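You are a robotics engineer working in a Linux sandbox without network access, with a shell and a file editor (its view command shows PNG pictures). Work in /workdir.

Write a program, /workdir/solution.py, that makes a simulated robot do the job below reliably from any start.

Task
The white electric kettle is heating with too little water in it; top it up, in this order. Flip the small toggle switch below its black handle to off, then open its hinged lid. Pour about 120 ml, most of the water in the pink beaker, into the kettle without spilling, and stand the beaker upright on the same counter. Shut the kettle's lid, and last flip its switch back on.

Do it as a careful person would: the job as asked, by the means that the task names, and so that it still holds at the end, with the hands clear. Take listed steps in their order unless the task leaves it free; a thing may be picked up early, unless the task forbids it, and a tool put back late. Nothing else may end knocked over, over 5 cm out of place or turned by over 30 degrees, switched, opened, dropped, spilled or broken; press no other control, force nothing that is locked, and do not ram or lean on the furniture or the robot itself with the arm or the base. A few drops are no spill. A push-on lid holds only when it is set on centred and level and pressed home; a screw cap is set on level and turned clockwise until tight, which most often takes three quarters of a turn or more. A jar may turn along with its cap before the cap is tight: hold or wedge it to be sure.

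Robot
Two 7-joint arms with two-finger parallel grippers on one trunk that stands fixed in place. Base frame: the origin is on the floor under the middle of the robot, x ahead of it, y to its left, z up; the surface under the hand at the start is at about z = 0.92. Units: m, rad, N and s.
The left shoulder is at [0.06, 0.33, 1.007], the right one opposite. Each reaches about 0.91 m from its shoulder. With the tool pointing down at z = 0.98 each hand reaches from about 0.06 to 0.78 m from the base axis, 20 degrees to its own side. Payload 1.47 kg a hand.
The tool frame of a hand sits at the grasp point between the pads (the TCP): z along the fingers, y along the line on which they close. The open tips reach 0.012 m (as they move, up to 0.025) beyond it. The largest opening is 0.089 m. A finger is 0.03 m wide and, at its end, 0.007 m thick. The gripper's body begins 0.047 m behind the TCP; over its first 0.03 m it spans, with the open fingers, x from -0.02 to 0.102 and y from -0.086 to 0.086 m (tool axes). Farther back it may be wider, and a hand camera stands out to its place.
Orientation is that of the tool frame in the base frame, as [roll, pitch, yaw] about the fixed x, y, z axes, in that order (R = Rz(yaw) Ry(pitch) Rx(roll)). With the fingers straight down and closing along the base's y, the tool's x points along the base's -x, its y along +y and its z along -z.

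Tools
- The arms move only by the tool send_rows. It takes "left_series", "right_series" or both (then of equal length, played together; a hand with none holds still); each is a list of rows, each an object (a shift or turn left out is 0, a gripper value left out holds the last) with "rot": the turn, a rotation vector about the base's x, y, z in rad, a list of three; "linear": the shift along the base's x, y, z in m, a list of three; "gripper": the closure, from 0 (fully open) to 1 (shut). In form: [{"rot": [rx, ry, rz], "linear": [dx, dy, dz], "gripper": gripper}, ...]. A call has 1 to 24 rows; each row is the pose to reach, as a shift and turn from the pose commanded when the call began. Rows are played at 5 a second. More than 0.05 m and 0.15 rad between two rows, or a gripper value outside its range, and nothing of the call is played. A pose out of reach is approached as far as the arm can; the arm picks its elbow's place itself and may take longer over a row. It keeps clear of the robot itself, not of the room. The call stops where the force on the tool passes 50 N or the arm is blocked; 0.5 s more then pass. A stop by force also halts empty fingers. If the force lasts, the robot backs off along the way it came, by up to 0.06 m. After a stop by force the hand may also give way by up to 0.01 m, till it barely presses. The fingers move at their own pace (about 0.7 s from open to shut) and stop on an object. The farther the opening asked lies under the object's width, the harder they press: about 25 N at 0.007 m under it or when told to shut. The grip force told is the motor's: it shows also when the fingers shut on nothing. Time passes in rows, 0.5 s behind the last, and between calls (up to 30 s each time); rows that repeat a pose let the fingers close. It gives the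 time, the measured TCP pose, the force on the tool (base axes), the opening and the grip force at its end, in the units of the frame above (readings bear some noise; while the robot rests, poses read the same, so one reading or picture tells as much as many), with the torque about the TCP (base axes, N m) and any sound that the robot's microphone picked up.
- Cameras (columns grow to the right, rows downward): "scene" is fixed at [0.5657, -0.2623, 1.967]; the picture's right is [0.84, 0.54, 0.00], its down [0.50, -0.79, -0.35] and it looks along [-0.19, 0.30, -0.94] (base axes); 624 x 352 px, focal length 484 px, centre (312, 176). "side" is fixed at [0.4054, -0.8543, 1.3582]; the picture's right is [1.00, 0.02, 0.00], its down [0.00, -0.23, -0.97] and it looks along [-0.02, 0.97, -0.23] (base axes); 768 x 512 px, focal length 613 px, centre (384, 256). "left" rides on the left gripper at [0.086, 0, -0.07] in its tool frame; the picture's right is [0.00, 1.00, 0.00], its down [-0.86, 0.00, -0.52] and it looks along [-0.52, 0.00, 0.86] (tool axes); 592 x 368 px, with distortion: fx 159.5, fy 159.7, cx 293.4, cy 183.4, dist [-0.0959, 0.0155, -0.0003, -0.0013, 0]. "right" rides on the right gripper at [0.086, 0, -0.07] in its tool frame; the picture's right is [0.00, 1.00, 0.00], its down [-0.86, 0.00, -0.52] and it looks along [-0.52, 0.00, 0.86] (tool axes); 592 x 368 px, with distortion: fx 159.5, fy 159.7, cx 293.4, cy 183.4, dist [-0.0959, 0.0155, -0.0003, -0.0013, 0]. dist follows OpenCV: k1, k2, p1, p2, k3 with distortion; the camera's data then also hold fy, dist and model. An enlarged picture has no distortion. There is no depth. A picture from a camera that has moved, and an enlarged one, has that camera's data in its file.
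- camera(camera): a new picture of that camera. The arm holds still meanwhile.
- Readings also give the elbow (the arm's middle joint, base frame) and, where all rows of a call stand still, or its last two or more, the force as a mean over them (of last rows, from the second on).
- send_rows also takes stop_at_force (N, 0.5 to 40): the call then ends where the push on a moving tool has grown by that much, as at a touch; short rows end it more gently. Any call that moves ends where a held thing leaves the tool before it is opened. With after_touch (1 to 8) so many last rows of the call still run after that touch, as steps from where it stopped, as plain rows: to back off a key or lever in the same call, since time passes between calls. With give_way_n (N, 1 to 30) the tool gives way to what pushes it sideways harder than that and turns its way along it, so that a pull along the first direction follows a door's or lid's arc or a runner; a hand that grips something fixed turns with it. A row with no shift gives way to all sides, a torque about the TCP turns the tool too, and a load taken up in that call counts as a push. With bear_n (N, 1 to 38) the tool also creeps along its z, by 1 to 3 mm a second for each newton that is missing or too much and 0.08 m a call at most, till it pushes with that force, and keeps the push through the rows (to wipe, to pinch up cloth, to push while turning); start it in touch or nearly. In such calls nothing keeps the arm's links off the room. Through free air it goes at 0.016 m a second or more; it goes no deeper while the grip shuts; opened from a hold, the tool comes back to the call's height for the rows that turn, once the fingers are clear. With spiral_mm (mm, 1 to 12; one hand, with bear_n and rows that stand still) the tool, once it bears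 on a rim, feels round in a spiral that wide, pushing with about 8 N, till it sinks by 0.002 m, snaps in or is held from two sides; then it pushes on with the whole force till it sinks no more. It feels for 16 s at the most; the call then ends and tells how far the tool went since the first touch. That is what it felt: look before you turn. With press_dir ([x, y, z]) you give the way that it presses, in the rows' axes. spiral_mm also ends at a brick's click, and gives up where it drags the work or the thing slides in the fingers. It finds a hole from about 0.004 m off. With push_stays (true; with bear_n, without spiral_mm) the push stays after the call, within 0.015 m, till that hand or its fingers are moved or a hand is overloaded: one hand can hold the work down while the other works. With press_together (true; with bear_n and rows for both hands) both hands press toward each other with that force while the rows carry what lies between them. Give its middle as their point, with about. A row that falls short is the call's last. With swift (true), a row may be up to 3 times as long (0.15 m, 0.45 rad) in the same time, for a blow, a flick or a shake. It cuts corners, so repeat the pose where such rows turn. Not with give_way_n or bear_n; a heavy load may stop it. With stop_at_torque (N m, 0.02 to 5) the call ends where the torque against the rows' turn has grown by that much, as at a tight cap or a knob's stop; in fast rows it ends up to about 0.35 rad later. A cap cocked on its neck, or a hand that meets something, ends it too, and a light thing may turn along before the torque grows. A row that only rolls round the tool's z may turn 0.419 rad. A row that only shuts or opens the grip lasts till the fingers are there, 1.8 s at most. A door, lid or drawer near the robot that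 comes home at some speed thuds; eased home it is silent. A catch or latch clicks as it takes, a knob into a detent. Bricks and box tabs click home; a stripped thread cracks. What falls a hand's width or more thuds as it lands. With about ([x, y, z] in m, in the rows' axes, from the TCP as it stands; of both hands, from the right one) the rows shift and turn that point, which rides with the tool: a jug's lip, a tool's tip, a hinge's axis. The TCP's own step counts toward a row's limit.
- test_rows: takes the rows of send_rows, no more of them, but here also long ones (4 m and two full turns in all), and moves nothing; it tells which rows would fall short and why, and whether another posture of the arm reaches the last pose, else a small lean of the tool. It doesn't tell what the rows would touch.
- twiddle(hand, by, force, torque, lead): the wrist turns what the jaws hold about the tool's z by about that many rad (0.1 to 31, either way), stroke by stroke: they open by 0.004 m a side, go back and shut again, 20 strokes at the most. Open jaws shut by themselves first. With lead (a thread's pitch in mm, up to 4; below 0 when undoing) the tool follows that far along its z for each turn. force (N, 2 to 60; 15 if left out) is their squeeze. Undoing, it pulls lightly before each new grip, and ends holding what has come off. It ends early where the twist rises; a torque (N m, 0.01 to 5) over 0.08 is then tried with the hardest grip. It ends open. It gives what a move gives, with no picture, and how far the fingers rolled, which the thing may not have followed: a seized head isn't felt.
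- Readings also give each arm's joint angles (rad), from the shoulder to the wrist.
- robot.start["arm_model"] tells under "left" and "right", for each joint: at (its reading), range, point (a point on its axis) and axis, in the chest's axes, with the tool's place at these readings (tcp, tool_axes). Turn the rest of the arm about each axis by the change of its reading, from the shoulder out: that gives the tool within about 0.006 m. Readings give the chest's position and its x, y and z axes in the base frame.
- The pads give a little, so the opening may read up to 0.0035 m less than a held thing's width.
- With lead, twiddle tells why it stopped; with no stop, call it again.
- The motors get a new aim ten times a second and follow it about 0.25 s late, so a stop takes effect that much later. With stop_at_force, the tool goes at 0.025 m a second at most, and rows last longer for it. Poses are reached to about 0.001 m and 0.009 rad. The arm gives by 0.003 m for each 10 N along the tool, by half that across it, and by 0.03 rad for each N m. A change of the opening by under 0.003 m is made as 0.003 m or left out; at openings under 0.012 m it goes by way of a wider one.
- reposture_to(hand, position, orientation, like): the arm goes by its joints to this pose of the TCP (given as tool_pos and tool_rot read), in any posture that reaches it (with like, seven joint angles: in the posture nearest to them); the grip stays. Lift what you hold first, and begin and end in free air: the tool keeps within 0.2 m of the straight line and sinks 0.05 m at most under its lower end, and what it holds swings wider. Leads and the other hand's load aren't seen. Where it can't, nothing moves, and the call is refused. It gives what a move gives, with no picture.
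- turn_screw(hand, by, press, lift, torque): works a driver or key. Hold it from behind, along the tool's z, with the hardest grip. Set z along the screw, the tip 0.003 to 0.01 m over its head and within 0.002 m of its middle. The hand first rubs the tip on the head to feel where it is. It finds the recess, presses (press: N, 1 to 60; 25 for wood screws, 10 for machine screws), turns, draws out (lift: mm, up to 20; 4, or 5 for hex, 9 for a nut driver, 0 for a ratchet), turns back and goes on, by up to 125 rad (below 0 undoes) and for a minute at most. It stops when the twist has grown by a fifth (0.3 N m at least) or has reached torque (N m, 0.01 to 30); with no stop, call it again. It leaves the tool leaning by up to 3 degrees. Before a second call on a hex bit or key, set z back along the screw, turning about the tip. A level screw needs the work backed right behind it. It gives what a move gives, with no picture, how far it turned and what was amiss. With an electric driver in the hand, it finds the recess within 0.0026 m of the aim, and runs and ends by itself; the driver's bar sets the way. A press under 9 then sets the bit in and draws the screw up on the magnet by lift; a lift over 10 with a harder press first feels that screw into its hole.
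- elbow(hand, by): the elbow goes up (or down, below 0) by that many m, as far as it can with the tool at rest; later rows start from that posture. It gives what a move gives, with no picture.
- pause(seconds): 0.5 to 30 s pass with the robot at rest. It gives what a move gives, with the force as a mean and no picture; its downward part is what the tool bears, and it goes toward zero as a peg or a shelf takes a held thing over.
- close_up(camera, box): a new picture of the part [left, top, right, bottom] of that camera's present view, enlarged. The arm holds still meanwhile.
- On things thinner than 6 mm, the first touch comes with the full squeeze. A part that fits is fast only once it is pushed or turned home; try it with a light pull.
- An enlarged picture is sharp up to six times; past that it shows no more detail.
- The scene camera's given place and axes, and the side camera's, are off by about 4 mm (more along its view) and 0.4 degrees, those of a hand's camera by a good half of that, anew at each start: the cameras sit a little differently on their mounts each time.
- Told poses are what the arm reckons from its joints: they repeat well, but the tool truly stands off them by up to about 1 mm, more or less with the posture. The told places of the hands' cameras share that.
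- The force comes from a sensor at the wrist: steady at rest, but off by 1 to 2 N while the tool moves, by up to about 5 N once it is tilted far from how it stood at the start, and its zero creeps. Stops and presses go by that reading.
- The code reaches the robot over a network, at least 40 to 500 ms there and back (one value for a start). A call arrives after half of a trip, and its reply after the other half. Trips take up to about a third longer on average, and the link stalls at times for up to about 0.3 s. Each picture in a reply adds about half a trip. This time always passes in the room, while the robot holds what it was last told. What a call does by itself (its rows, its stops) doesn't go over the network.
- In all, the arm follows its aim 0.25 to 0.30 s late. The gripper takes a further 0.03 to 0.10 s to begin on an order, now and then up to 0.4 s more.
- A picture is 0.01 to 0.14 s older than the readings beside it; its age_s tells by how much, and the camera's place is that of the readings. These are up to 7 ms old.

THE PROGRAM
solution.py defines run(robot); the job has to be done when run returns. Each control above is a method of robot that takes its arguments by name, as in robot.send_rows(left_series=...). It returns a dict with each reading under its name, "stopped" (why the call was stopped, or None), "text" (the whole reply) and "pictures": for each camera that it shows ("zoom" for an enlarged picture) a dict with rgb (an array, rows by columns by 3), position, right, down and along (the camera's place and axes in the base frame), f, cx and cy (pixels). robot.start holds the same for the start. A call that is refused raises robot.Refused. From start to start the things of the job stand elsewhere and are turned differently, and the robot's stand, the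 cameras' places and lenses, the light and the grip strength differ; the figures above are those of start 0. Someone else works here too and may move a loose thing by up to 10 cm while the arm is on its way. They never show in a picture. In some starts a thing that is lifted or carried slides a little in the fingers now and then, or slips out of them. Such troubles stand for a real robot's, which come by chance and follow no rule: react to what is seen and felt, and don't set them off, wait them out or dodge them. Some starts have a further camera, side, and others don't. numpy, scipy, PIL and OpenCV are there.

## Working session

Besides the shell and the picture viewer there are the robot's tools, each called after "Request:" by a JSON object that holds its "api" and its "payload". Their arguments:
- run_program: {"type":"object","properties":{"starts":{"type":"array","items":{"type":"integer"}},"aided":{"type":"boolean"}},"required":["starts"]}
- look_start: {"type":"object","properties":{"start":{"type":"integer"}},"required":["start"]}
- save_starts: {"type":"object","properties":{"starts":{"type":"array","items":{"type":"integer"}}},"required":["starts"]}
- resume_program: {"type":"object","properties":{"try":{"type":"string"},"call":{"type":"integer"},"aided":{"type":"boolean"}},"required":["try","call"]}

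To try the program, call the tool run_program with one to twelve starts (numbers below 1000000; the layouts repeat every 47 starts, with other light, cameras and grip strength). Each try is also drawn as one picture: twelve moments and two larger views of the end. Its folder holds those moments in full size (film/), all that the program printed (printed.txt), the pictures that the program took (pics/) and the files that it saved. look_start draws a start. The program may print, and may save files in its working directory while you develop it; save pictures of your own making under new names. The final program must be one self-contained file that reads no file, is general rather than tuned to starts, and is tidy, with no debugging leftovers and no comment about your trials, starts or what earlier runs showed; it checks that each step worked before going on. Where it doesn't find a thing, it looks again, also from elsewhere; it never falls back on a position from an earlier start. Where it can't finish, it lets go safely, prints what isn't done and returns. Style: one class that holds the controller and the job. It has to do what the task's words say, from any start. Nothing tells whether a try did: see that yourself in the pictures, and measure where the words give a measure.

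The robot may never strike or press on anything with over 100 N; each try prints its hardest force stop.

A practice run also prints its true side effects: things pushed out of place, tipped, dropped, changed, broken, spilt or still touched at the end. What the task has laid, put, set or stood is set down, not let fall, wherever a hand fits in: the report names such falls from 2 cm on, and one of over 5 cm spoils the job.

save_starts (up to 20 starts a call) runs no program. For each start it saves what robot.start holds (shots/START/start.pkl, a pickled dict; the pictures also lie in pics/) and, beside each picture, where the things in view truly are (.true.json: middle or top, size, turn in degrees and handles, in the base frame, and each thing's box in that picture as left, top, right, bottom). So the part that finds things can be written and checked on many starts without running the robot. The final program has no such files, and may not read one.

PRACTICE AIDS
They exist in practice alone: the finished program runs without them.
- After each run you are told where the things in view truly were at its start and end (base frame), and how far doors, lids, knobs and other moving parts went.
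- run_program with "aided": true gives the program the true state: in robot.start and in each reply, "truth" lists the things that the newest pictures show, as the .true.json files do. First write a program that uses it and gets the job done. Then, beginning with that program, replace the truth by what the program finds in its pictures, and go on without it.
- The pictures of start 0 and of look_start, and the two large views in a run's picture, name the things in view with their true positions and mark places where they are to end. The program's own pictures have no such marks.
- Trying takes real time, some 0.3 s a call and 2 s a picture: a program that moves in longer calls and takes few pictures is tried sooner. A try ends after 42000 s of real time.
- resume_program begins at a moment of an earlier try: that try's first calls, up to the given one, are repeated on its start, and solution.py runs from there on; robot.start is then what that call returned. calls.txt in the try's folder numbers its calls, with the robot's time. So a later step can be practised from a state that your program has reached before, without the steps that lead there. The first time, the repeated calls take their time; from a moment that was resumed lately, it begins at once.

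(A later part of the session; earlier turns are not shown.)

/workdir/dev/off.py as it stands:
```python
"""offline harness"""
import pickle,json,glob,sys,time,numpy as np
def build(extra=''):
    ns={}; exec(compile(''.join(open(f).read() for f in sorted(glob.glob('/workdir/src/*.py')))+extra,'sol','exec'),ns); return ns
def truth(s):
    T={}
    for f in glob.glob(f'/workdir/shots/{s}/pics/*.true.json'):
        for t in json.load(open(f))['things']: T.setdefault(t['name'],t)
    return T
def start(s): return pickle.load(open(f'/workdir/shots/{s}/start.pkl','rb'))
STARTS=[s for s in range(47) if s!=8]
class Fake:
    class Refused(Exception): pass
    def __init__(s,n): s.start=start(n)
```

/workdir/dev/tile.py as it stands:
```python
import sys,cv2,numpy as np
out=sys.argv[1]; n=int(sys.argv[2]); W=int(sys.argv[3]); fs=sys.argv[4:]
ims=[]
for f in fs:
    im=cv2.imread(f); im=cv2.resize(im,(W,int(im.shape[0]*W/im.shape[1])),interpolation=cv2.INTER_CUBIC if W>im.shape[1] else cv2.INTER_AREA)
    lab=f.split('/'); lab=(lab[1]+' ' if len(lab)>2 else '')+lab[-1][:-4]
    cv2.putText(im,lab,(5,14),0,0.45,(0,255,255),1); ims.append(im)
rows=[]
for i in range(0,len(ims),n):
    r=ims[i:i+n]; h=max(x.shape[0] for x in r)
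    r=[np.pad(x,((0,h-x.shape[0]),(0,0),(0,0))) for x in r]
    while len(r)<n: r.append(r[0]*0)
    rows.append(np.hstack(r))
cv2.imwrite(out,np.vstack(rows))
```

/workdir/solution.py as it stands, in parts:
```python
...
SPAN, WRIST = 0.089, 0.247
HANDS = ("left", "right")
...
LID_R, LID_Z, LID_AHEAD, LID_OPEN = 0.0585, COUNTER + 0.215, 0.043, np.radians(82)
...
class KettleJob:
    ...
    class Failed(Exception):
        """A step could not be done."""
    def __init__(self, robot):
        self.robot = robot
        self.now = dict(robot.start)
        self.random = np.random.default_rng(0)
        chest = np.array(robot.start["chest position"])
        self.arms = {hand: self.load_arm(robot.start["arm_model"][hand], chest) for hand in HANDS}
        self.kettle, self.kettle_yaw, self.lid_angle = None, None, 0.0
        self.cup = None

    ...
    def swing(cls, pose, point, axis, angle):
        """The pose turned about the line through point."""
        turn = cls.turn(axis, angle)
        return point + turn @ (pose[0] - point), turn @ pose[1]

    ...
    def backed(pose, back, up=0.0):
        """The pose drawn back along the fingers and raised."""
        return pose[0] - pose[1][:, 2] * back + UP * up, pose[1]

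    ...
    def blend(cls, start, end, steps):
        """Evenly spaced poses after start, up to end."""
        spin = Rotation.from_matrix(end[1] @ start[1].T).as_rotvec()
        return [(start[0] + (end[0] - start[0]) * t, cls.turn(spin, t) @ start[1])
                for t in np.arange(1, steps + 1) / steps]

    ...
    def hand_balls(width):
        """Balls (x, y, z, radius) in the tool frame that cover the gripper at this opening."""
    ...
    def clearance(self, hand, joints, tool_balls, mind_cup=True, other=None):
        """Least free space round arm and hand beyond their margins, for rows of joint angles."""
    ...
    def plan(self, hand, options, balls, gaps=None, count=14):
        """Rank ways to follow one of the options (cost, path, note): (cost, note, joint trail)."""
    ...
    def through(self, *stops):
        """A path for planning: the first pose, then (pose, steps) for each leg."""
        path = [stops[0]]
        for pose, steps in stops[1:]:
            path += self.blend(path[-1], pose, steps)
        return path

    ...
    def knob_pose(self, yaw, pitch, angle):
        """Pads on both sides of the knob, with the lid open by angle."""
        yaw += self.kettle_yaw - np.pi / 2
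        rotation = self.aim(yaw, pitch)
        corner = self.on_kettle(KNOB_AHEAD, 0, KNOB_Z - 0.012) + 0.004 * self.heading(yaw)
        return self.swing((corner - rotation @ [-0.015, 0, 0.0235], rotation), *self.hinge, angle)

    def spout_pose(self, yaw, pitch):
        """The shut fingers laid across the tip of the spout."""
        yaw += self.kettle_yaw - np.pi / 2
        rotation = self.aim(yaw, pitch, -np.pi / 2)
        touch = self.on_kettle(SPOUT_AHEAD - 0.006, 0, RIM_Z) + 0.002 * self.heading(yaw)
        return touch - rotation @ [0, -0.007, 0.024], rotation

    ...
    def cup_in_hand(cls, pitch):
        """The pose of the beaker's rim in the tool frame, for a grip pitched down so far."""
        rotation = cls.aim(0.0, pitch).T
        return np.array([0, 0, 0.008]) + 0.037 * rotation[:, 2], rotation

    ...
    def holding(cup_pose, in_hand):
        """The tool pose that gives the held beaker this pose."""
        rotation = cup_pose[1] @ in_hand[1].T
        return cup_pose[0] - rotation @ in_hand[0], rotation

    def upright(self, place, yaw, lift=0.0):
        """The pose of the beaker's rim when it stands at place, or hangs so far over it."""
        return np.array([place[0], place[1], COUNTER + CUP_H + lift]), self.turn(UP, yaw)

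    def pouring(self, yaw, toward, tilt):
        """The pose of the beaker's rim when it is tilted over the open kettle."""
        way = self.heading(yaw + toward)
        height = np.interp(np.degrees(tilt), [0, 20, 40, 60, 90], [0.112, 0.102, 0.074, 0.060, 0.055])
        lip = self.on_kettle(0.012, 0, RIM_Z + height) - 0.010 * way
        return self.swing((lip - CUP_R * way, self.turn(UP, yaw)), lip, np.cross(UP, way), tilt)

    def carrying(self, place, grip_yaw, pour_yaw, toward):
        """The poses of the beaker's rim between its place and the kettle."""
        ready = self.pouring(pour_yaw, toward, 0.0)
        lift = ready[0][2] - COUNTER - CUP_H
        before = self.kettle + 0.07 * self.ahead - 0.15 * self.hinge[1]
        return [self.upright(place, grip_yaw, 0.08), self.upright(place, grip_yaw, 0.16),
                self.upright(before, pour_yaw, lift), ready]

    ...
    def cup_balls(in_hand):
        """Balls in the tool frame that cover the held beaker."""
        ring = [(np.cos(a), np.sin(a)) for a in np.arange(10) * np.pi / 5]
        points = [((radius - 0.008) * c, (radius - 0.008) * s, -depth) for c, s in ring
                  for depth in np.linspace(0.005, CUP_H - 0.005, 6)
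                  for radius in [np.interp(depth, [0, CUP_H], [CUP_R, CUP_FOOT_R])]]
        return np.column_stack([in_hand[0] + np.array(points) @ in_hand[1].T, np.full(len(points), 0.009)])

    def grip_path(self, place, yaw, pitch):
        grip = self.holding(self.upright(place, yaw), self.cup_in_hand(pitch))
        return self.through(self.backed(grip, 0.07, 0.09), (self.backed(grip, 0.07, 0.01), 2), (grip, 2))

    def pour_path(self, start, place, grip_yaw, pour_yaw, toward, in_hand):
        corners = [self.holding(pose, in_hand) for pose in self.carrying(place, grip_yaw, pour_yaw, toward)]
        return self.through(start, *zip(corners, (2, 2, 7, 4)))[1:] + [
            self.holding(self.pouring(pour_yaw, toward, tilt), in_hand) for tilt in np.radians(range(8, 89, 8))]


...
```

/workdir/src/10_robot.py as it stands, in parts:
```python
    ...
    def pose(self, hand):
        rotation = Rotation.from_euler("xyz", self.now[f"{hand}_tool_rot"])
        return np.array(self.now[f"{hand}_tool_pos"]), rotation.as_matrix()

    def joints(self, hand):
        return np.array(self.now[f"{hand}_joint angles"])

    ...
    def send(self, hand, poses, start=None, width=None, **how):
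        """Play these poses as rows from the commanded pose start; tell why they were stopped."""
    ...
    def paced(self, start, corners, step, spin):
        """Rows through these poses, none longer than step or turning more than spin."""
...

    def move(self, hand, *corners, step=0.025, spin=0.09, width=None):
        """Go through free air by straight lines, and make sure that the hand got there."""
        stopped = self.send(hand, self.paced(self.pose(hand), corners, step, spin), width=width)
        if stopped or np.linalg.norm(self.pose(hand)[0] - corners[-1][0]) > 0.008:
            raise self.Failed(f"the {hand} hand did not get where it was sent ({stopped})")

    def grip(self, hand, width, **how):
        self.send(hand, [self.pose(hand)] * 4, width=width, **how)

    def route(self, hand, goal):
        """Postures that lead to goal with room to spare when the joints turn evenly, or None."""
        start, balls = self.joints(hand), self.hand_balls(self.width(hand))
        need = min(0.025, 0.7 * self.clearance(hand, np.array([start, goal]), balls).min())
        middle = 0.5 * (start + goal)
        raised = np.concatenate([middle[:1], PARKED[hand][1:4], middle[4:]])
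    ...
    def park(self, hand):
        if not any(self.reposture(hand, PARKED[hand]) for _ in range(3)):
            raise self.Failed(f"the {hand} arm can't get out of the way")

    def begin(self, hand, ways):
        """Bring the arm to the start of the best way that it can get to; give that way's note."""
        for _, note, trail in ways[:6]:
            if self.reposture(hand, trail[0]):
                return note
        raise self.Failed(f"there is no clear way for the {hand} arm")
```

```bash
cd /workdir; python - <<'E'
import re
s=open('src/10_robot.py').read()
old=s[s.index('    def move(self'):s.index('    def grip(self')]
new='''    def move(self, hand, *corners, step=0.025, spin=0.09, width=None):
        """Go through free air by straight lines, and make sure that the hand got there."""
        for _ in range(3):
            stopped = self.send(hand, self.paced(self.pose(hand), corners, step, spin), width=width)
            (position, rotation), corners = self.pose(hand), corners[-1:]
            missed = (np.linalg.norm(position - corners[0][0])
                      + 0.1 * Rotation.from_matrix(rotation @ corners[0][1].T).magnitude())
            if stopped or missed < 0.003 or missed > 0.04:
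                break
            print("DBG missed", hand, round(missed, 4), (position - corners[0][0]).round(4))
        if stopped or missed > 0.008:
            raise self.Failed(f"the {hand} hand did not get where it was sent ({stopped})")

'''
s=s.replace(old,new)
open('src/10_robot.py','w').write(s)
E
cat > dev/e5.py <<'E'

class Dev(KettleJob):
    def __init__(s,robot):
        super().__init__(robot); s.T={}; s.note(robot.start); s.n=0
    def note(s,o):
        for t in o.get('truth') or []: s.T[t['name']]=t
    def call(s,c,**k):
        s.n+=1; o=super().call(c,**k); s.note(o); return o
    def show(s,h,tag=''):
        r=s.now; k=s.T['electric kettle']
        print(s.n,tag,'t',r['time_s'],r[h+'_tool_pos'],'F',r[h+'_wrist_force'],'w',r[h+'_width'],r[h+'_grasp_force'],'K',k['centre'],k['yaw'],k['tilt'],'lid',s.T['electric kettle lid']['now'],'sw',s.T['electric kettle switch']['now'],r['stopped'] or '', r.get('sound',''))
    def sync(s):
        k=s.T['electric kettle']; s.kettle_yaw=np.radians(k['yaw'])+np.pi
        s.kettle=np.array([*k['centre'][:2],0])+.031*s.ahead; s.cup=np.array([*s.T['pink plastic beaker']['centre'][:2],0])
    def zoom(s,cam,point,half):
        c=s.call('camera',camera=cam)['pictures'][cam]
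        d=np.asarray(point)-c['position']; z=d@c['along']; x,y=(d@c['right'])/z,(d@c['down'])/z
        if 'dist' in c:
            k=c['dist']; r2=x*x+y*y; g=1+k[0]*r2+k[1]*r2*r2; x,y=x*g,y*g
        u,v=c['cx']+c['f']*x,c['cy']+c['f']*y; h=half*c['f']/z
        H,W=c['rgb'].shape[:2]
        return s.call('close_up',camera=cam,box=[int(max(0,u-h)),int(max(0,v-h)),int(min(W,u+h)),int(min(H,v+h))])
    def go(s):
        rad=np.radians; s.sync()
        for h in HANDS: s.park(h)
        angs=rad(np.arange(8,81,8)); opts=[]
        for y,p in itertools.product(rad([0,10,20]),rad([25,35])):
            k=s.knob_pose(y,p,0); e=s.knob_pose(y,p,angs[-1])
            path=s.through(s.backed(k,.06,.07),(s.backed(k,.06,.02),1),(k,2))+[s.knob_pose(y,p,a) for a in angs]+s.blend(e,(e[0]+[-.06,-.025,.03],e[1]),2)
            opts.append((abs(y-.17),path,(y,p)))
        balls=s.hand_balls(.045); far=balls[balls[:,2]<-.03]
        def gaps(note,way):
            g=[]
            for a,q in zip([0]*4+list(angs)+[angs[-1]]*2,way):
                s.lid_angle=a; g.append(s.clearance('right',q[None],far)[0])
            s.lid_angle=0; return min(g)
        y,p=s.begin('right',s.plan('right',opts,None,gaps)); k=s.knob_pose(y,p,0); print(np.degrees([y,p]),s.joints('right'))
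        s.move('right',s.backed(k,.06,.02),width=.045); s.move('right',k,step=.01)
        o2=[]
        for a,b in itertools.product(rad([-35,-45,-55]),rad([20,30])):
            t=s.spout_pose(a,b); o2.append((0,s.through(s.backed(t,.05,.07),(s.backed(t,.05,.02),1),(t,2)),(a,b)))
        b2=s.hand_balls(0); b2=b2[b2[:,2]<-.03]
        a,b=s.begin('left',s.plan('left',o2,b2)); t=s.spout_pose(a,b); print(np.degrees([a,b]),s.joints('left'),t[0])
        s.move('left',s.backed(t,.05,.02),width=0.0); s.move('left',s.backed(t,0,.008),step=.01); s.show('left','over')
        s.send('left',[s.pose('left')]*10,bear_n=15,press_dir=[0,0,-1],push_stays=True); s.show('left','bear')
        s.grip('right',.012,give_way_n=4); s.show('right','grip')
        g=s.pose('right'); base=g
        for d in (2,4,6,8,10,13,16):
            tgt=s.swing(g,*s.hinge,rad(d)); s.send('right',[tgt],start=base); base=tgt; s.show('right',d)
            if 'click' in s.now['text']: print(s.now['text'][-600:])
        s.move('left',s.backed(t,.02,.015),s.backed(t,.08,.05)); s.show('right','left off')
        for d in (36,56,80):
            tgt=s.swing(g,*s.hinge,rad(d)); s.send('right',s.paced(base,[s.swing(g,*s.hinge,rad(x)) for x in np.linspace(d-20,d,5)[1:]],.01,.09),start=base); base=tgt; s.show('right',d)
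        s.grip('right',.045); e=s.pose('right'); s.move('right',(e[0]+[-.06,-.025,.03],e[1])); s.show('right','free')
        s.lid_angle=LID_OPEN
        s.park('right'); s.park('left'); s.call('camera',camera='scene'); s.sync()
        sh=s.arms['left']['points'][1]; bear=np.arctan2(*(s.cup-sh)[1::-1]); opts=[]
        for gy,p,py,tw in itertools.product(bear+rad([-20,0,20,40]),rad([25,30]),rad([-45,-60,-75]),rad([-45,-60,-75])):
            g=s.grip_path(s.cup,gy,p); ih=s.cup_in_hand(p)
            opts.append((max(0,-tw-1.1),g+s.pour_path(g[-1],s.cup,gy,py,tw,ih),(gy,p,py,tw)))
        op=s.hand_balls(.089); cl=s.hand_balls(.066)
        def gaps2(n,way):
            cup=s.cup; a=s.clearance('left',way[:5],op,mind_cup=False).min(); s.cup=None
            b=s.clearance('left',way[5:],np.vstack([cl,s.cup_balls(s.cup_in_hand(n[1]))])).min(); s.cup=cup
            return min(a,b)
        gy,p,py,tw=s.begin('left',s.plan('left',opts,None,gaps2,count=6)); print(np.degrees([gy,p,py,tw]),s.dbg[0][:2])
        g=s.grip_path(s.cup,gy,p); ih=s.cup_in_hand(p); rim=s.upright(s.cup,0)[0]
        s.grip('left',SPAN); s.zoom('left',rim,.06)
        s.move('left',g[2]); s.zoom('left',rim,.06)
        s.move('left',g[4],step=.01); s.zoom('left',rim,.045)
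        s.grip('left',.058,give_way_n=3); s.show('left','gripped'); print(s.T['pink plastic beaker'])
        s.zoom('left',rim,.045)
        s.move('left',s.backed(g[4],0,.03),step=.01); s.show('left','lifted'); print(s.T['pink plastic beaker'])
        s.move('left',*[s.holding(c,ih) for c in s.carrying(s.cup,gy,py,tw)],step=.02); s.show('left','ready')
        s.call('pause',seconds=2); print(s.now['text'])
        s.zoom('left',s.pouring(py,tw,0)[0],.045); print(s.T['pink plastic beaker'])
def run(robot): Dev(robot).go()
E
cat src/*.py dev/e5.py > solution.py
```

```text
(no output)
```

Request:
{"api": "run_program", "payload": {"starts": [0], "aided": true}}

```text
start 0: the program ran to its end; ended at 82 s after 54 calls; force stops 0; side effects: pink beaker is still touched; picture: runs/009_start0/film.png
truly, at the start (base frame, m): electric kettle switch middle [0.564, 0.013, 0.949], turned to 14.0 degrees (shut 0.0, open 14.0); electric kettle lid middle [0.661, 0.065, 1.135], turned to -0.0 degrees (shut 0.0, open 82.0); pink plastic beaker middle [0.362, -0.225, 0.968], turned -80.0 degrees; electric kettle middle [0.66, 0.037, 1.034], turned -90.0 degrees; street counter top [0.4, 0.2, 0.92], turned 90.0 degrees; bread roll middle [0.396, 0.168, 0.944]; bread roll middle [0.401, 0.095, 0.944]; enamel plate middle [0.4, 0.13, 0.929], turned 90.0 degrees
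truly, at the end (base frame, m): electric kettle switch middle [0.565, 0.012, 0.949], turned to 14.0 degrees (shut 0.0, open 14.0); electric kettle lid middle [0.661, 0.015, 1.192], turned to 82.0 degrees (shut 0.0, open 82.0); pink plastic beaker middle [0.693, 0.112, 1.196], turned -72.0 degrees; electric kettle middle [0.661, 0.037, 1.034], turned -89.0 degrees; street counter top [0.4, 0.2, 0.92], turned 90.0 degrees; sandwich press plug middle [0.881, 0.23, 1.08], turned -90.0 degrees; kettle base middle [0.66, 0.068, 0.931], turned -90.0 degrees; lowest louvre of the street window middle [0.935, 0.1, 1.37], turned to 35.0 degrees (shut 0.0, open 70.0); kettle base plug middle [0.881, -0.08, 1.08], turned -90.0 degrees; kettle base cord middle [0.834, -0.028, 0.948]; sandwich press lid middle [0.633, 0.4, 1.013], turned to -0.0 degrees (shut 0.0, open 100.0); sandwich press cord middle [0.853, 0.292, 0.948]; sandwich press switch middle [0.519, 0.29, 0.948], turned to -7.0 degrees (shut -7.0, open 7.0); second louvre of the street window middle [0.935, 0.1, 1.47], turned to 35.0 degrees (shut 0.0, open 70.0); sandwich press middle [0.656, 0.4, 0.954], turned -90.0 degrees; bread roll middle [0.401, 0.095, 0.944]
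truly, parts that move: electric kettle switch turns from 0 (shut) to 14 (open) degrees: 14 at the start, 14 to 14 on the way, 14 at the end; electric kettle lid turns from 0 (shut) to 82 (open) degrees: -0 at the start, -0 to 82 on the way, 82 at the end; lowest louvre of the street window turns from 0 (shut) to 70 (open) degrees: 35 at the start, 35 to 35 on the way, 35 at the end; sandwich press switch turns from -7 (shut) to 7 (open) degrees: -7 at the start, -7 to -7 on the way, -7 at the end; second louvre of the street window turns from 0 (shut) to 70 (open) degrees: 35 at the start, 35 to 35 on the way, 35 at the end; sandwich press lid turns from 0 (shut) to 100 (open) degrees: -0 at the start, -0 to -0 on the way, -0 at the end; fourth street counter drawer slides from 0 (shut) to 370 (open) mm: 0 at the start, 0 to 0 on the way, 0 at the end; third street counter drawer slides from 0 (shut) to 370 (open) mm: 0 at the start, 0 to 0 on the way, 0 at the end
 F [-1.4, -0.5, 2.0] w 0.0236 25.3 K [0.661, 0.036, 1.034] -90.0 0 lid 15.5 sw 14.0  
DBG missed left 0.0158 [-0.0005  0.     -0.0135]
24 left off t 36.6 [0.6486, 0.0674, 1.1873] F [-0.4, 1.0, 3.0] w 0.0236 25.2 K [0.661, 0.037, 1.034] -89.0 0 lid 14.6 sw 14.0  
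25 36 t 38.1 [0.649, 0.0461, 1.2047] F [0.3, 2.0, 1.5] w 0.0236 24.8 K [0.661, 0.037, 1.034] -89.0 0 lid 34.4 sw 14.0  
26 56 t 39.5 [0.6491, 0.0199, 1.2141] F [0.0, 1.3, 1.9] w 0.0236 24.9 K [0.661, 0.037, 1.034] -89.0 0 lid 54.2 sw 14.0  
27 80 t 41.1 [0.6494, -0.0142, 1.2123] F [0.1, 0.7, 1.8] w 0.0236 24.9 K [0.661, 0.037, 1.034] -89.0 0 lid 78.5 sw 14.0  
29 free t 44.1 [0.5891, -0.0385, 1.2417] F [0.4, -0.1, 0.0] w 0.0448 0.0 K [0.661, 0.037, 1.034] -89.0 0 lid 82.0 sw 14.0  
[-81.43947223  25.         -75.         -60.        ] (np.float64(0.5920232032151979), np.float64(0.012299634489542197))
46 gripped t 68.0 [0.3608, -0.2174, 0.9813] F [-1.1, 2.5, 0.6] w 0.068 21.2 K [0.661, 0.037, 1.034] -89.0 0 lid 82.0 sw 14.0  
{'name': 'pink plastic beaker', 'centre': [0.362, -0.226, 0.968], 'size': [0.072, 0.072, 0.095], 'yaw': -80.0, 'tilt': 0, 'foot_top_z': [0.92, 1.015]}
49 lifted t 69.8 [0.3604, -0.2184, 1.0115] F [-1.5, 1.5, -1.5] w 0.068 21.9 K [0.661, 0.037, 1.034] -89.0 0 lid 82.0 sw 14.0  
{'name': 'pink plastic beaker', 'centre': [0.362, -0.226, 0.998], 'size': [0.072, 0.072, 0.095], 'yaw': -81.0, 'tilt': 1, 'foot_top_z': [0.95, 1.046]}
51 ready t 78.5 [0.6911, 0.1201, 1.2104] F [-1.0, 1.8, -1.5] w 0.0677 21.1 K [0.661, 0.037, 1.034] -89.0 0 lid 82.0 sw 14.0  
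time_s: 81.2
left_tool_pos: [0.6914, 0.1199, 1.2097]
left_tool_rot: [-3.139, -1.131, -1.313]
left_wrist_force: [-1.1, 1.4, -1.5]
left_mean force: [-1.1, 1.38, -1.48]
left_ft_torque: [-0.02, -0.02, 0.06]
left_width: 0.0677
left_grasp_force: 20.5
left_joint angles: [0.035, 0.36, -0.014, 1.295, 1.141, 1.279, -1.527]
left_elbow: [0.212, 0.3251, 1.2629]
right_tool_pos: [0.3032, -0.3662, 1.5637]
right_tool_rot: [3.137, -1.091, -0.147]
right_wrist_force: [0.3, -0.1, -0.1]
right_mean force: [0.33, 0.09, -0.01]
right_ft_torque: [0.0, 0.02, 0.0]
right_width: 0.0448
right_grasp_force: 0.1
right_joint angles: [-0.15, -0.6, 0.003, 1.155, -0.003, 1.496, 0.002]
right_elbow: [-0.0611, -0.3121, 1.278]
chest position: [-0.0001, 0.0, 1.007]
chest axes: [[1.0, 0.0, 0.0], [0.0, 1.0, 0.0], [0.0, 0.0, 1.0]]
{'name': 'pink plastic beaker', 'centre': [0.693, 0.112, 1.196], 'size': [0.072, 0.072, 0.095], 'yaw': -72.0, 'tilt': 2, 'foot_top_z': [1.147, 1.245]}
```

```bash
cd /workdir; head -20 runs/009_start0/printed.txt; ls runs/009_start0/pics/*.png; python dev/tile.py dev/m.png 3 592 $(ls runs/009_start0/pics/*zoom*.png) $(ls runs/009_start0/pics/0[1-9]*scene*.png)
```

```text
[10. 25.] [-1.155 -0.393  1.646  1.641 -0.255  0.438  0.723]
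[-55.  20.] [-0.19  -0.122  0.147  1.876  1.288  0.981  0.009] [0.64958472 0.15587456 1.14678633]
13 over t 23.6 [0.6498, 0.1558, 1.1545] F [-0.8, 2.2, -0.1] w 0.0 19.1 K [0.66, 0.037, 1.034] -90.0 0 lid -0.0 sw 14.0  
14 bear t 26.2 [0.6496, 0.1562, 1.1487] F [-2.1, 2.0, 14.8] w 0.0 18.8 K [0.66, 0.037, 1.034] -90.0 0 lid -0.0 sw 14.0  
15 grip t 28.1 [0.6485, 0.0789, 1.1685] F [0.4, 0.3, 0.0] w 0.0236 24.7 K [0.66, 0.037, 1.034] -90.0 0 lid 0.0 sw 14.0  
16 2 t 28.9 [0.6485, 0.0785, 1.1689] F [0.0, 1.5, -3.7] w 0.0236 24.7 K [0.66, 0.037, 1.034] -90.0 0 lid 0.1 sw 14.0  
17 4 t 29.7 [0.6485, 0.078, 1.1692] F [-1.4, 1.8, -8.4] w 0.0236 24.8 K [0.66, 0.037, 1.034] -90.0 0 lid 0.1 sw 14.0  
18 6 t 30.6 [0.6484, 0.0774, 1.1697] F [1.3, 4.6, -10.8] w 0.0236 24.9 K [0.66, 0.036, 1.034] -90.0 0 lid 0.2 sw 14.0  
19 8 t 31.4 [0.6487, 0.0726, 1.1804] F [-2.3, -0.8, -1.1] w 0.0236 25.1 K [0.661, 0.036, 1.034] -90.0 0 lid 8.2 sw 14.0  
20 10 t 32.2 [0.6487, 0.0709, 1.1825] F [-3.7, -1.3, -1.4] w 0.0236 25.2 K [0.661, 0.036, 1.034] -90.0 0 lid 10.1 sw 14.0  
21 13 t 33.1 [0.6489, 0.0688, 1.1856] F [-2.5, 0.0, -0.3] w 0.0236 25.0 K [0.661, 0.036, 1.034] -90.0 0 lid 12.9 sw 14.0  
22 16 t 34.0 [0.6486, 0.0663, 1.1885] F [-1.4, -0.5, 2.0] w 0.0236 25.3 K [0.661, 0.036, 1.034] -90.0 0 lid 15.5 sw 14.0  
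DBG missed left 0.0158 [-0.0005  0.     -0.0135]
24 left off t 36.6 [0.6486, 0.0674, 1.1873] F [-0.4, 1.0, 3.0] w 0.0236 25.2 K [0.661, 0.037, 1.034] -89.0 0 lid 14.6 sw 14.0  
25 36 t 38.1 [0.649, 0.0461, 1.2047] F [0.3, 2.0, 1.5] w 0.0236 24.8 K [0.661, 0.037, 1.034] -89.0 0 lid 34.4 sw 14.0  
26 56 t 39.5 [0.6491, 0.0199, 1.2141] F [0.0, 1.3, 1.9] w 0.0236 24.9 K [0.661, 0.037, 1.034] -89.0 0 lid 54.2 sw 14.0  
27 80 t 41.1 [0.6494, -0.0142, 1.2123] F [0.1, 0.7, 1.8] w 0.0236 24.9 K [0.661, 0.037, 1.034] -89.0 0 lid 78.5 sw 14.0  
29 free t 44.1 [0.5891, -0.0385, 1.2417] F [0.4, -0.1, 0.0] w 0.0448 0.0 K [0.661, 0.037, 1.034] -89.0 0 lid 82.0 sw 14.0  
[-81.43947223  25.         -75.         -60.        ] (np.float64(0.5920232032151979), np.float64(0.012299634489542197))
46 gripped t 68.0 [0.3608, -0.2174, 0.9813] F [-1.1, 2.5, 0.6] w 0.068 21.2 K [0.661, 0.037, 1.034] -89.0 0 lid 82.0 sw 14.0  
runs/009_start0/pics/000_left.png
runs/009_start0/pics/000_right.png
runs/009_start0/pics/000_scene.png
runs/009_start0/pics/000_side.png
runs/009_start0/pics/043_scene.png
runs/009_start0/pics/048_left.png
runs/009_start0/pics/049_zoom.png
runs/009_start0/pics/051_left.png
runs/009_start0/pics/052_zoom.png
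runs/009_start0/pics/055_left.png
runs/009_start0/pics/056_zoom.png
runs/009_start0/pics/058_left.png
runs/009_start0/pics/059_zoom.png
runs/009_start0/pics/066_left.png
runs/009_start0/pics/067_zoom.png
```

View /workdir/dev/m.png

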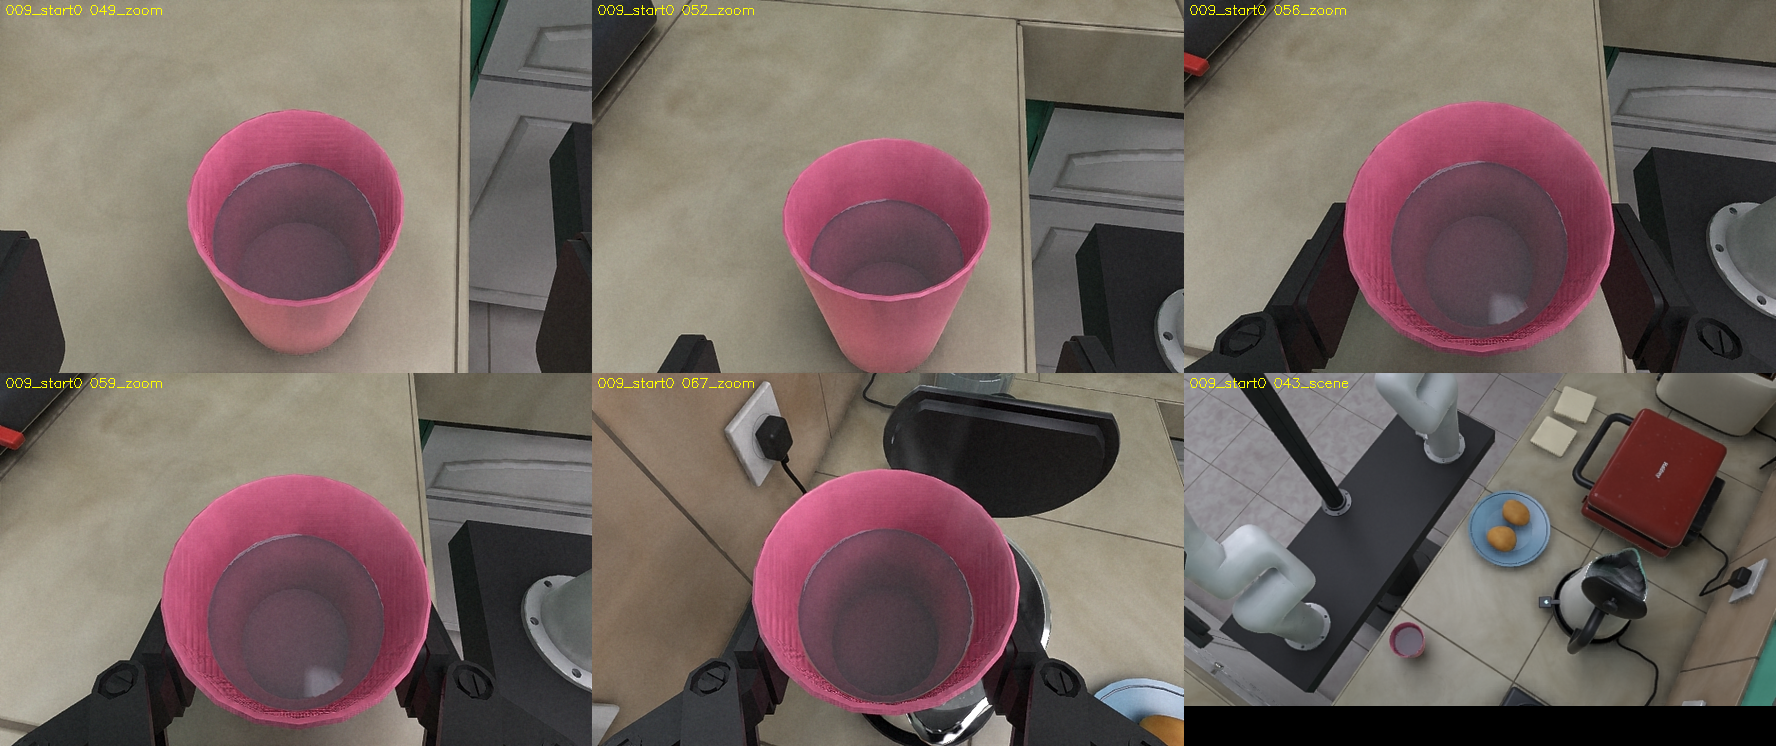

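```bash
cd /workdir; python - <<'E'
import sys; sys.path.insert(0,'dev')
from off import *
s=start(0); print(s.keys())
src=open('dev/e5.py').read()
head=src[:src.index('    def go(s):')]
head=head.replace("        super().__init__(robot);","        if 'arm_model' not in robot.start: robot.start['arm_model']=ARM\n        super().__init__(robot);")
open('dev/devbase.py','w').write('\nARM='+repr(json.loads(json.dumps(s['arm_model'])))+'\n'+head)
print(start(3)['arm_model']['left']['at'],s['arm_model']['left']['at'])
E
cat > dev/e6.py <<'E'
    def go(s):
        rad=np.radians; s.kettle=np.array([.66,.068,0]); s.kettle_yaw=np.pi/2
        print(list(s.robot.start.keys()))
        gy,p,py,tw=rad([-81.44,25,-75,-60]); ih=s.cup_in_hand(p)
        def tilt(a,b,step):
            n=int(np.ceil(abs(b-a)/step))
            r=s.send('left',[s.holding(s.pouring(py,tw,x),ih) for x in rad(np.linspace(a,b,n+1)[1:])]); 
            print(b,r,s.now['time_s'],s.now['left_wrist_force'],s.now['left_width'],s.T['pink plastic beaker'],s.now['text'].split('chest axes')[1][60:])
        def look(a):
            s.zoom('left',s.pouring(py,tw,rad(a))[0],.045); s.call('close_up',camera='side',box=[480,160,680,290])
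        last=0
        for a in (35,48,56,64):
            tilt(last,a,4 if a==35 else 1); last=a; look(a)
            s.call('pause',seconds=2); print(s.now['left_mean force'])
        tilt(last,0,4); s.call('pause',seconds=2); print(s.now['left_mean force']); look(0)
def run(robot): Dev(robot).go()
E
cat src/*.py dev/devbase.py dev/e6.py > solution.py
```

```text
dict_keys(['stopped', 'text', 'time_s', 'left_tool_pos', 'left_tool_rot', 'left_wrist_force', 'left_ft_torque', 'left_width', 'left_grasp_force', 'left_joint angles', 'left_elbow', 'right_tool_pos', 'right_tool_rot', 'right_wrist_force', 'right_ft_torque', 'right_width', 'right_grasp_force', 'right_joint angles', 'right_elbow', 'chest position', 'chest axes', 'pictures', 'arm_model'])
[0.73182, -0.21293, -0.04887, 1.06849, -0.01344, 2.28621, -2.46755] [0.65188, -0.06266, 0.06318, 0.91071, 0.00733, 2.29249, -2.42269]
```

Request:
{"api": "resume_program", "payload": {"try": "009_start0", "call": 54, "aided": true}}

```text
start 0: the program ran to its end; ended at 111 s after 25 calls; force stops 0; side effects: pink beaker is still touched; picture: runs/010_start0/film.png
truly, at the start (base frame, m): electric kettle switch middle [0.564, 0.013, 0.949], turned to 14.0 degrees (shut 0.0, open 14.0); electric kettle lid middle [0.661, 0.065, 1.135], turned to -0.0 degrees (shut 0.0, open 82.0); pink plastic beaker middle [0.362, -0.225, 0.968], turned -80.0 degrees; electric kettle middle [0.66, 0.037, 1.034], turned -90.0 degrees; street counter top [0.4, 0.2, 0.92], turned 90.0 degrees; bread roll middle [0.396, 0.168, 0.944]; bread roll middle [0.401, 0.095, 0.944]; enamel plate middle [0.4, 0.13, 0.929], turned 90.0 degrees
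truly, at the end (base frame, m): electric kettle switch middle [0.565, 0.012, 0.949], turned to 14.0 degrees (shut 0.0, open 14.0); electric kettle lid middle [0.661, 0.015, 1.192], turned to 81.9 degrees (shut 0.0, open 82.0); pink plastic beaker middle [0.693, 0.112, 1.197], turned -72.0 degrees; electric kettle middle [0.661, 0.037, 1.034], turned -89.0 degrees; street counter top [0.4, 0.2, 0.92], turned 90.0 degrees; sandwich press plug middle [0.881, 0.23, 1.08], turned -90.0 degrees; kettle base middle [0.66, 0.068, 0.931], turned -90.0 degrees; lowest louvre of the street window middle [0.935, 0.1, 1.37], turned to 35.0 degrees (shut 0.0, open 70.0); kettle base plug middle [0.881, -0.08, 1.08], turned -90.0 degrees; kettle base cord middle [0.834, -0.028, 0.948]; sandwich press lid middle [0.633, 0.4, 1.013], turned to -0.0 degrees (shut 0.0, open 100.0); sandwich press cord middle [0.853, 0.292, 0.948]; second louvre of the street window middle [0.935, 0.1, 1.47], turned to 35.0 degrees (shut 0.0, open 70.0); sandwich press switch middle [0.519, 0.29, 0.948], turned to -7.0 degrees (shut -7.0, open 7.0); sandwich press middle [0.656, 0.4, 0.954], turned -90.0 degrees; bread roll middle [0.401, 0.095, 0.944]
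truly, parts that move: electric kettle switch turns from 0 (shut) to 14 (open) degrees: 14 at the start, 14 to 14 on the way, 14 at the end; electric kettle lid turns from 0 (shut) to 82 (open) degrees: -0 at the start, -0 to 82 on the way, 81.9 at the end; lowest louvre of the street window turns from 0 (shut) to 70 (open) degrees: 35 at the start, 35 to 35 on the way, 35 at the end; sandwich press switch turns from -7 (shut) to 7 (open) degrees: -7 at the start, -7 to -7 on the way, -7 at the end; second louvre of the street window turns from 0 (shut) to 70 (open) degrees: 35 at the start, 35 to 35 on the way, 35 at the end; sandwich press lid turns from 0 (shut) to 100 (open) degrees: -0 at the start, -0 to -0 on the way, -0 at the end; fourth street counter drawer slides from 0 (shut) to 370 (open) mm: 0 at the start, 0 to 0 on the way, 0 at the end; third street counter drawer slides from 0 (shut) to 370 (open) mm: 0 at the start, 0 to 0 on the way, 0 at the end
['stopped', 'text', 'time_s', 'left_tool_pos', 'left_tool_rot', 'left_wrist_force', 'left_ft_torque', 'left_width', 'left_grasp_force', 'left_joint angles', 'left_elbow', 'right_tool_pos', 'right_tool_rot', 'right_wrist_force', 'right_ft_torque', 'right_width', 'right_grasp_force', 'right_joint angles', 'right_elbow', 'chest position', 'chest axes', '1.96 times; it has an f, cx and cy of its own', 'truth', 'pictures', 'arm_model']
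35 None 83.9 [-1.1, 1.9, -1.6] 0.0677 {'name': 'pink plastic beaker', 'centre': [0.706, 0.126, 1.196], 'size': [0.072, 0.072, 0.095], 'yaw': -66.0, 'tilt': 36, 'foot_top_z': [1.128, 1.263]} 
[-1.03, 1.76, -1.81]
48 None 90.2 [-0.8, 1.8, -1.5] 0.0677 {'name': 'pink plastic beaker', 'centre': [0.709, 0.128, 1.195], 'size': [0.072, 0.072, 0.095], 'yaw': -62.0, 'tilt': 49, 'foot_top_z': [1.127, 1.263]} 
[-0.85, 1.62, -1.58]
56 None 95.6 [-0.8, 2.0, -1.2] 0.0677 {'name': 'pink plastic beaker', 'centre': [0.709, 0.129, 1.198], 'size': [0.072, 0.072, 0.095], 'yaw': -59.0, 'tilt': 57, 'foot_top_z': [1.131, 1.265]} 
[-0.77, 1.97, -1.25]
64 None 101.1 [-0.6, 1.7, -1.5] 0.0677 {'name': 'pink plastic beaker', 'centre': [0.708, 0.127, 1.204], 'size': [0.072, 0.072, 0.095], 'yaw': -55.0, 'tilt': 65, 'foot_top_z': [1.139, 1.268]} 
[-0.59, 1.62, -1.11]
0 None 108.1 [-1.0, 1.9, -0.8] 0.0677 {'name': 'pink plastic beaker', 'centre': [0.693, 0.112, 1.197], 'size': [0.072, 0.072, 0.095], 'yaw': -72.0, 'tilt': 2, 'foot_top_z': [1.148, 1.246]} 
[-0.79, 1.87, -0.92]
```

```bash
cd /workdir; ls runs/010_start0/pics/*.png; python dev/tile.py dev/m.png 4 480 $(ls runs/010_start0/pics/*zoom*.png | tail -10)
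```

```text
runs/010_start0/pics/069_zoom.png
runs/010_start0/pics/071_left.png
runs/010_start0/pics/072_zoom.png
runs/010_start0/pics/073_zoom.png
runs/010_start0/pics/077_left.png
runs/010_start0/pics/078_zoom.png
runs/010_start0/pics/079_zoom.png
runs/010_start0/pics/083_left.png
runs/010_start0/pics/084_zoom.png
runs/010_start0/pics/085_zoom.png
runs/010_start0/pics/089_left.png
runs/010_start0/pics/090_zoom.png
runs/010_start0/pics/091_zoom.png
runs/010_start0/pics/097_left.png
runs/010_start0/pics/098_zoom.png
runs/010_start0/pics/099_zoom.png
```

View /workdir/dev/m.png

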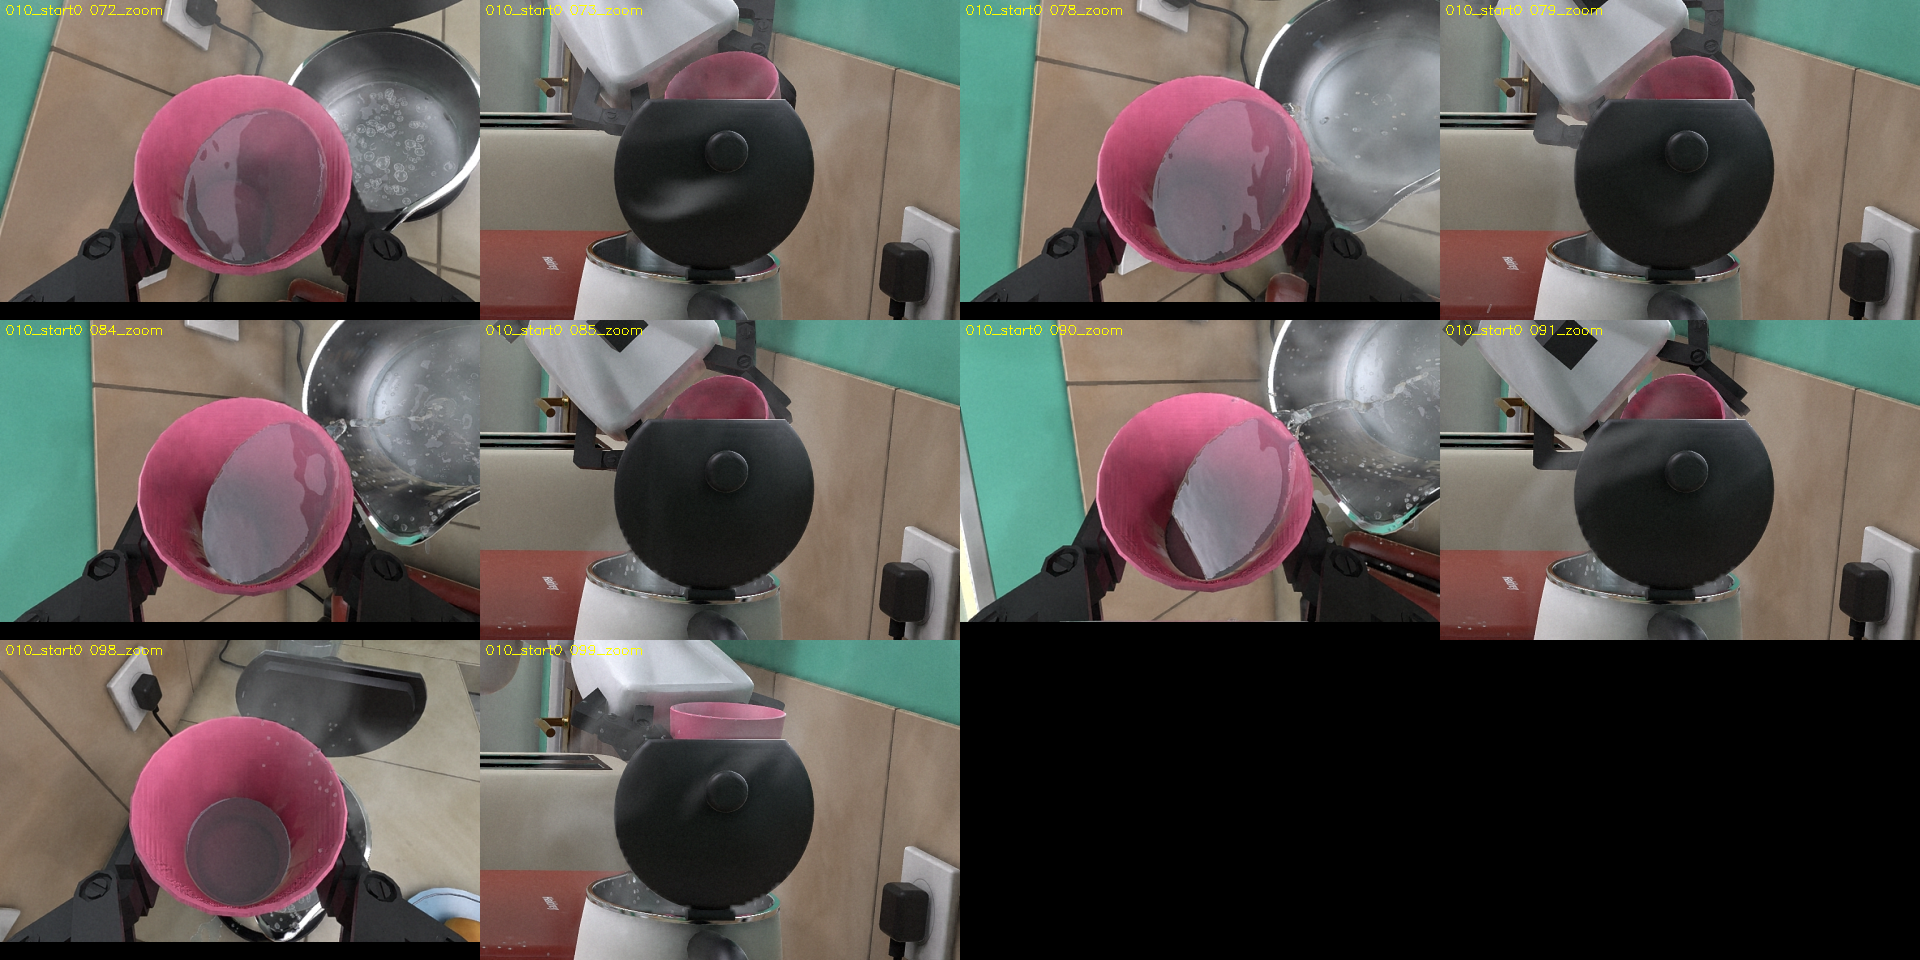

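```bash
cd /workdir; python dev/tile.py dev/m.png 2 960 runs/010_start0/pics/{084_zoom,090_zoom,089_left,097_left}.png
```

```text
(no output)
```

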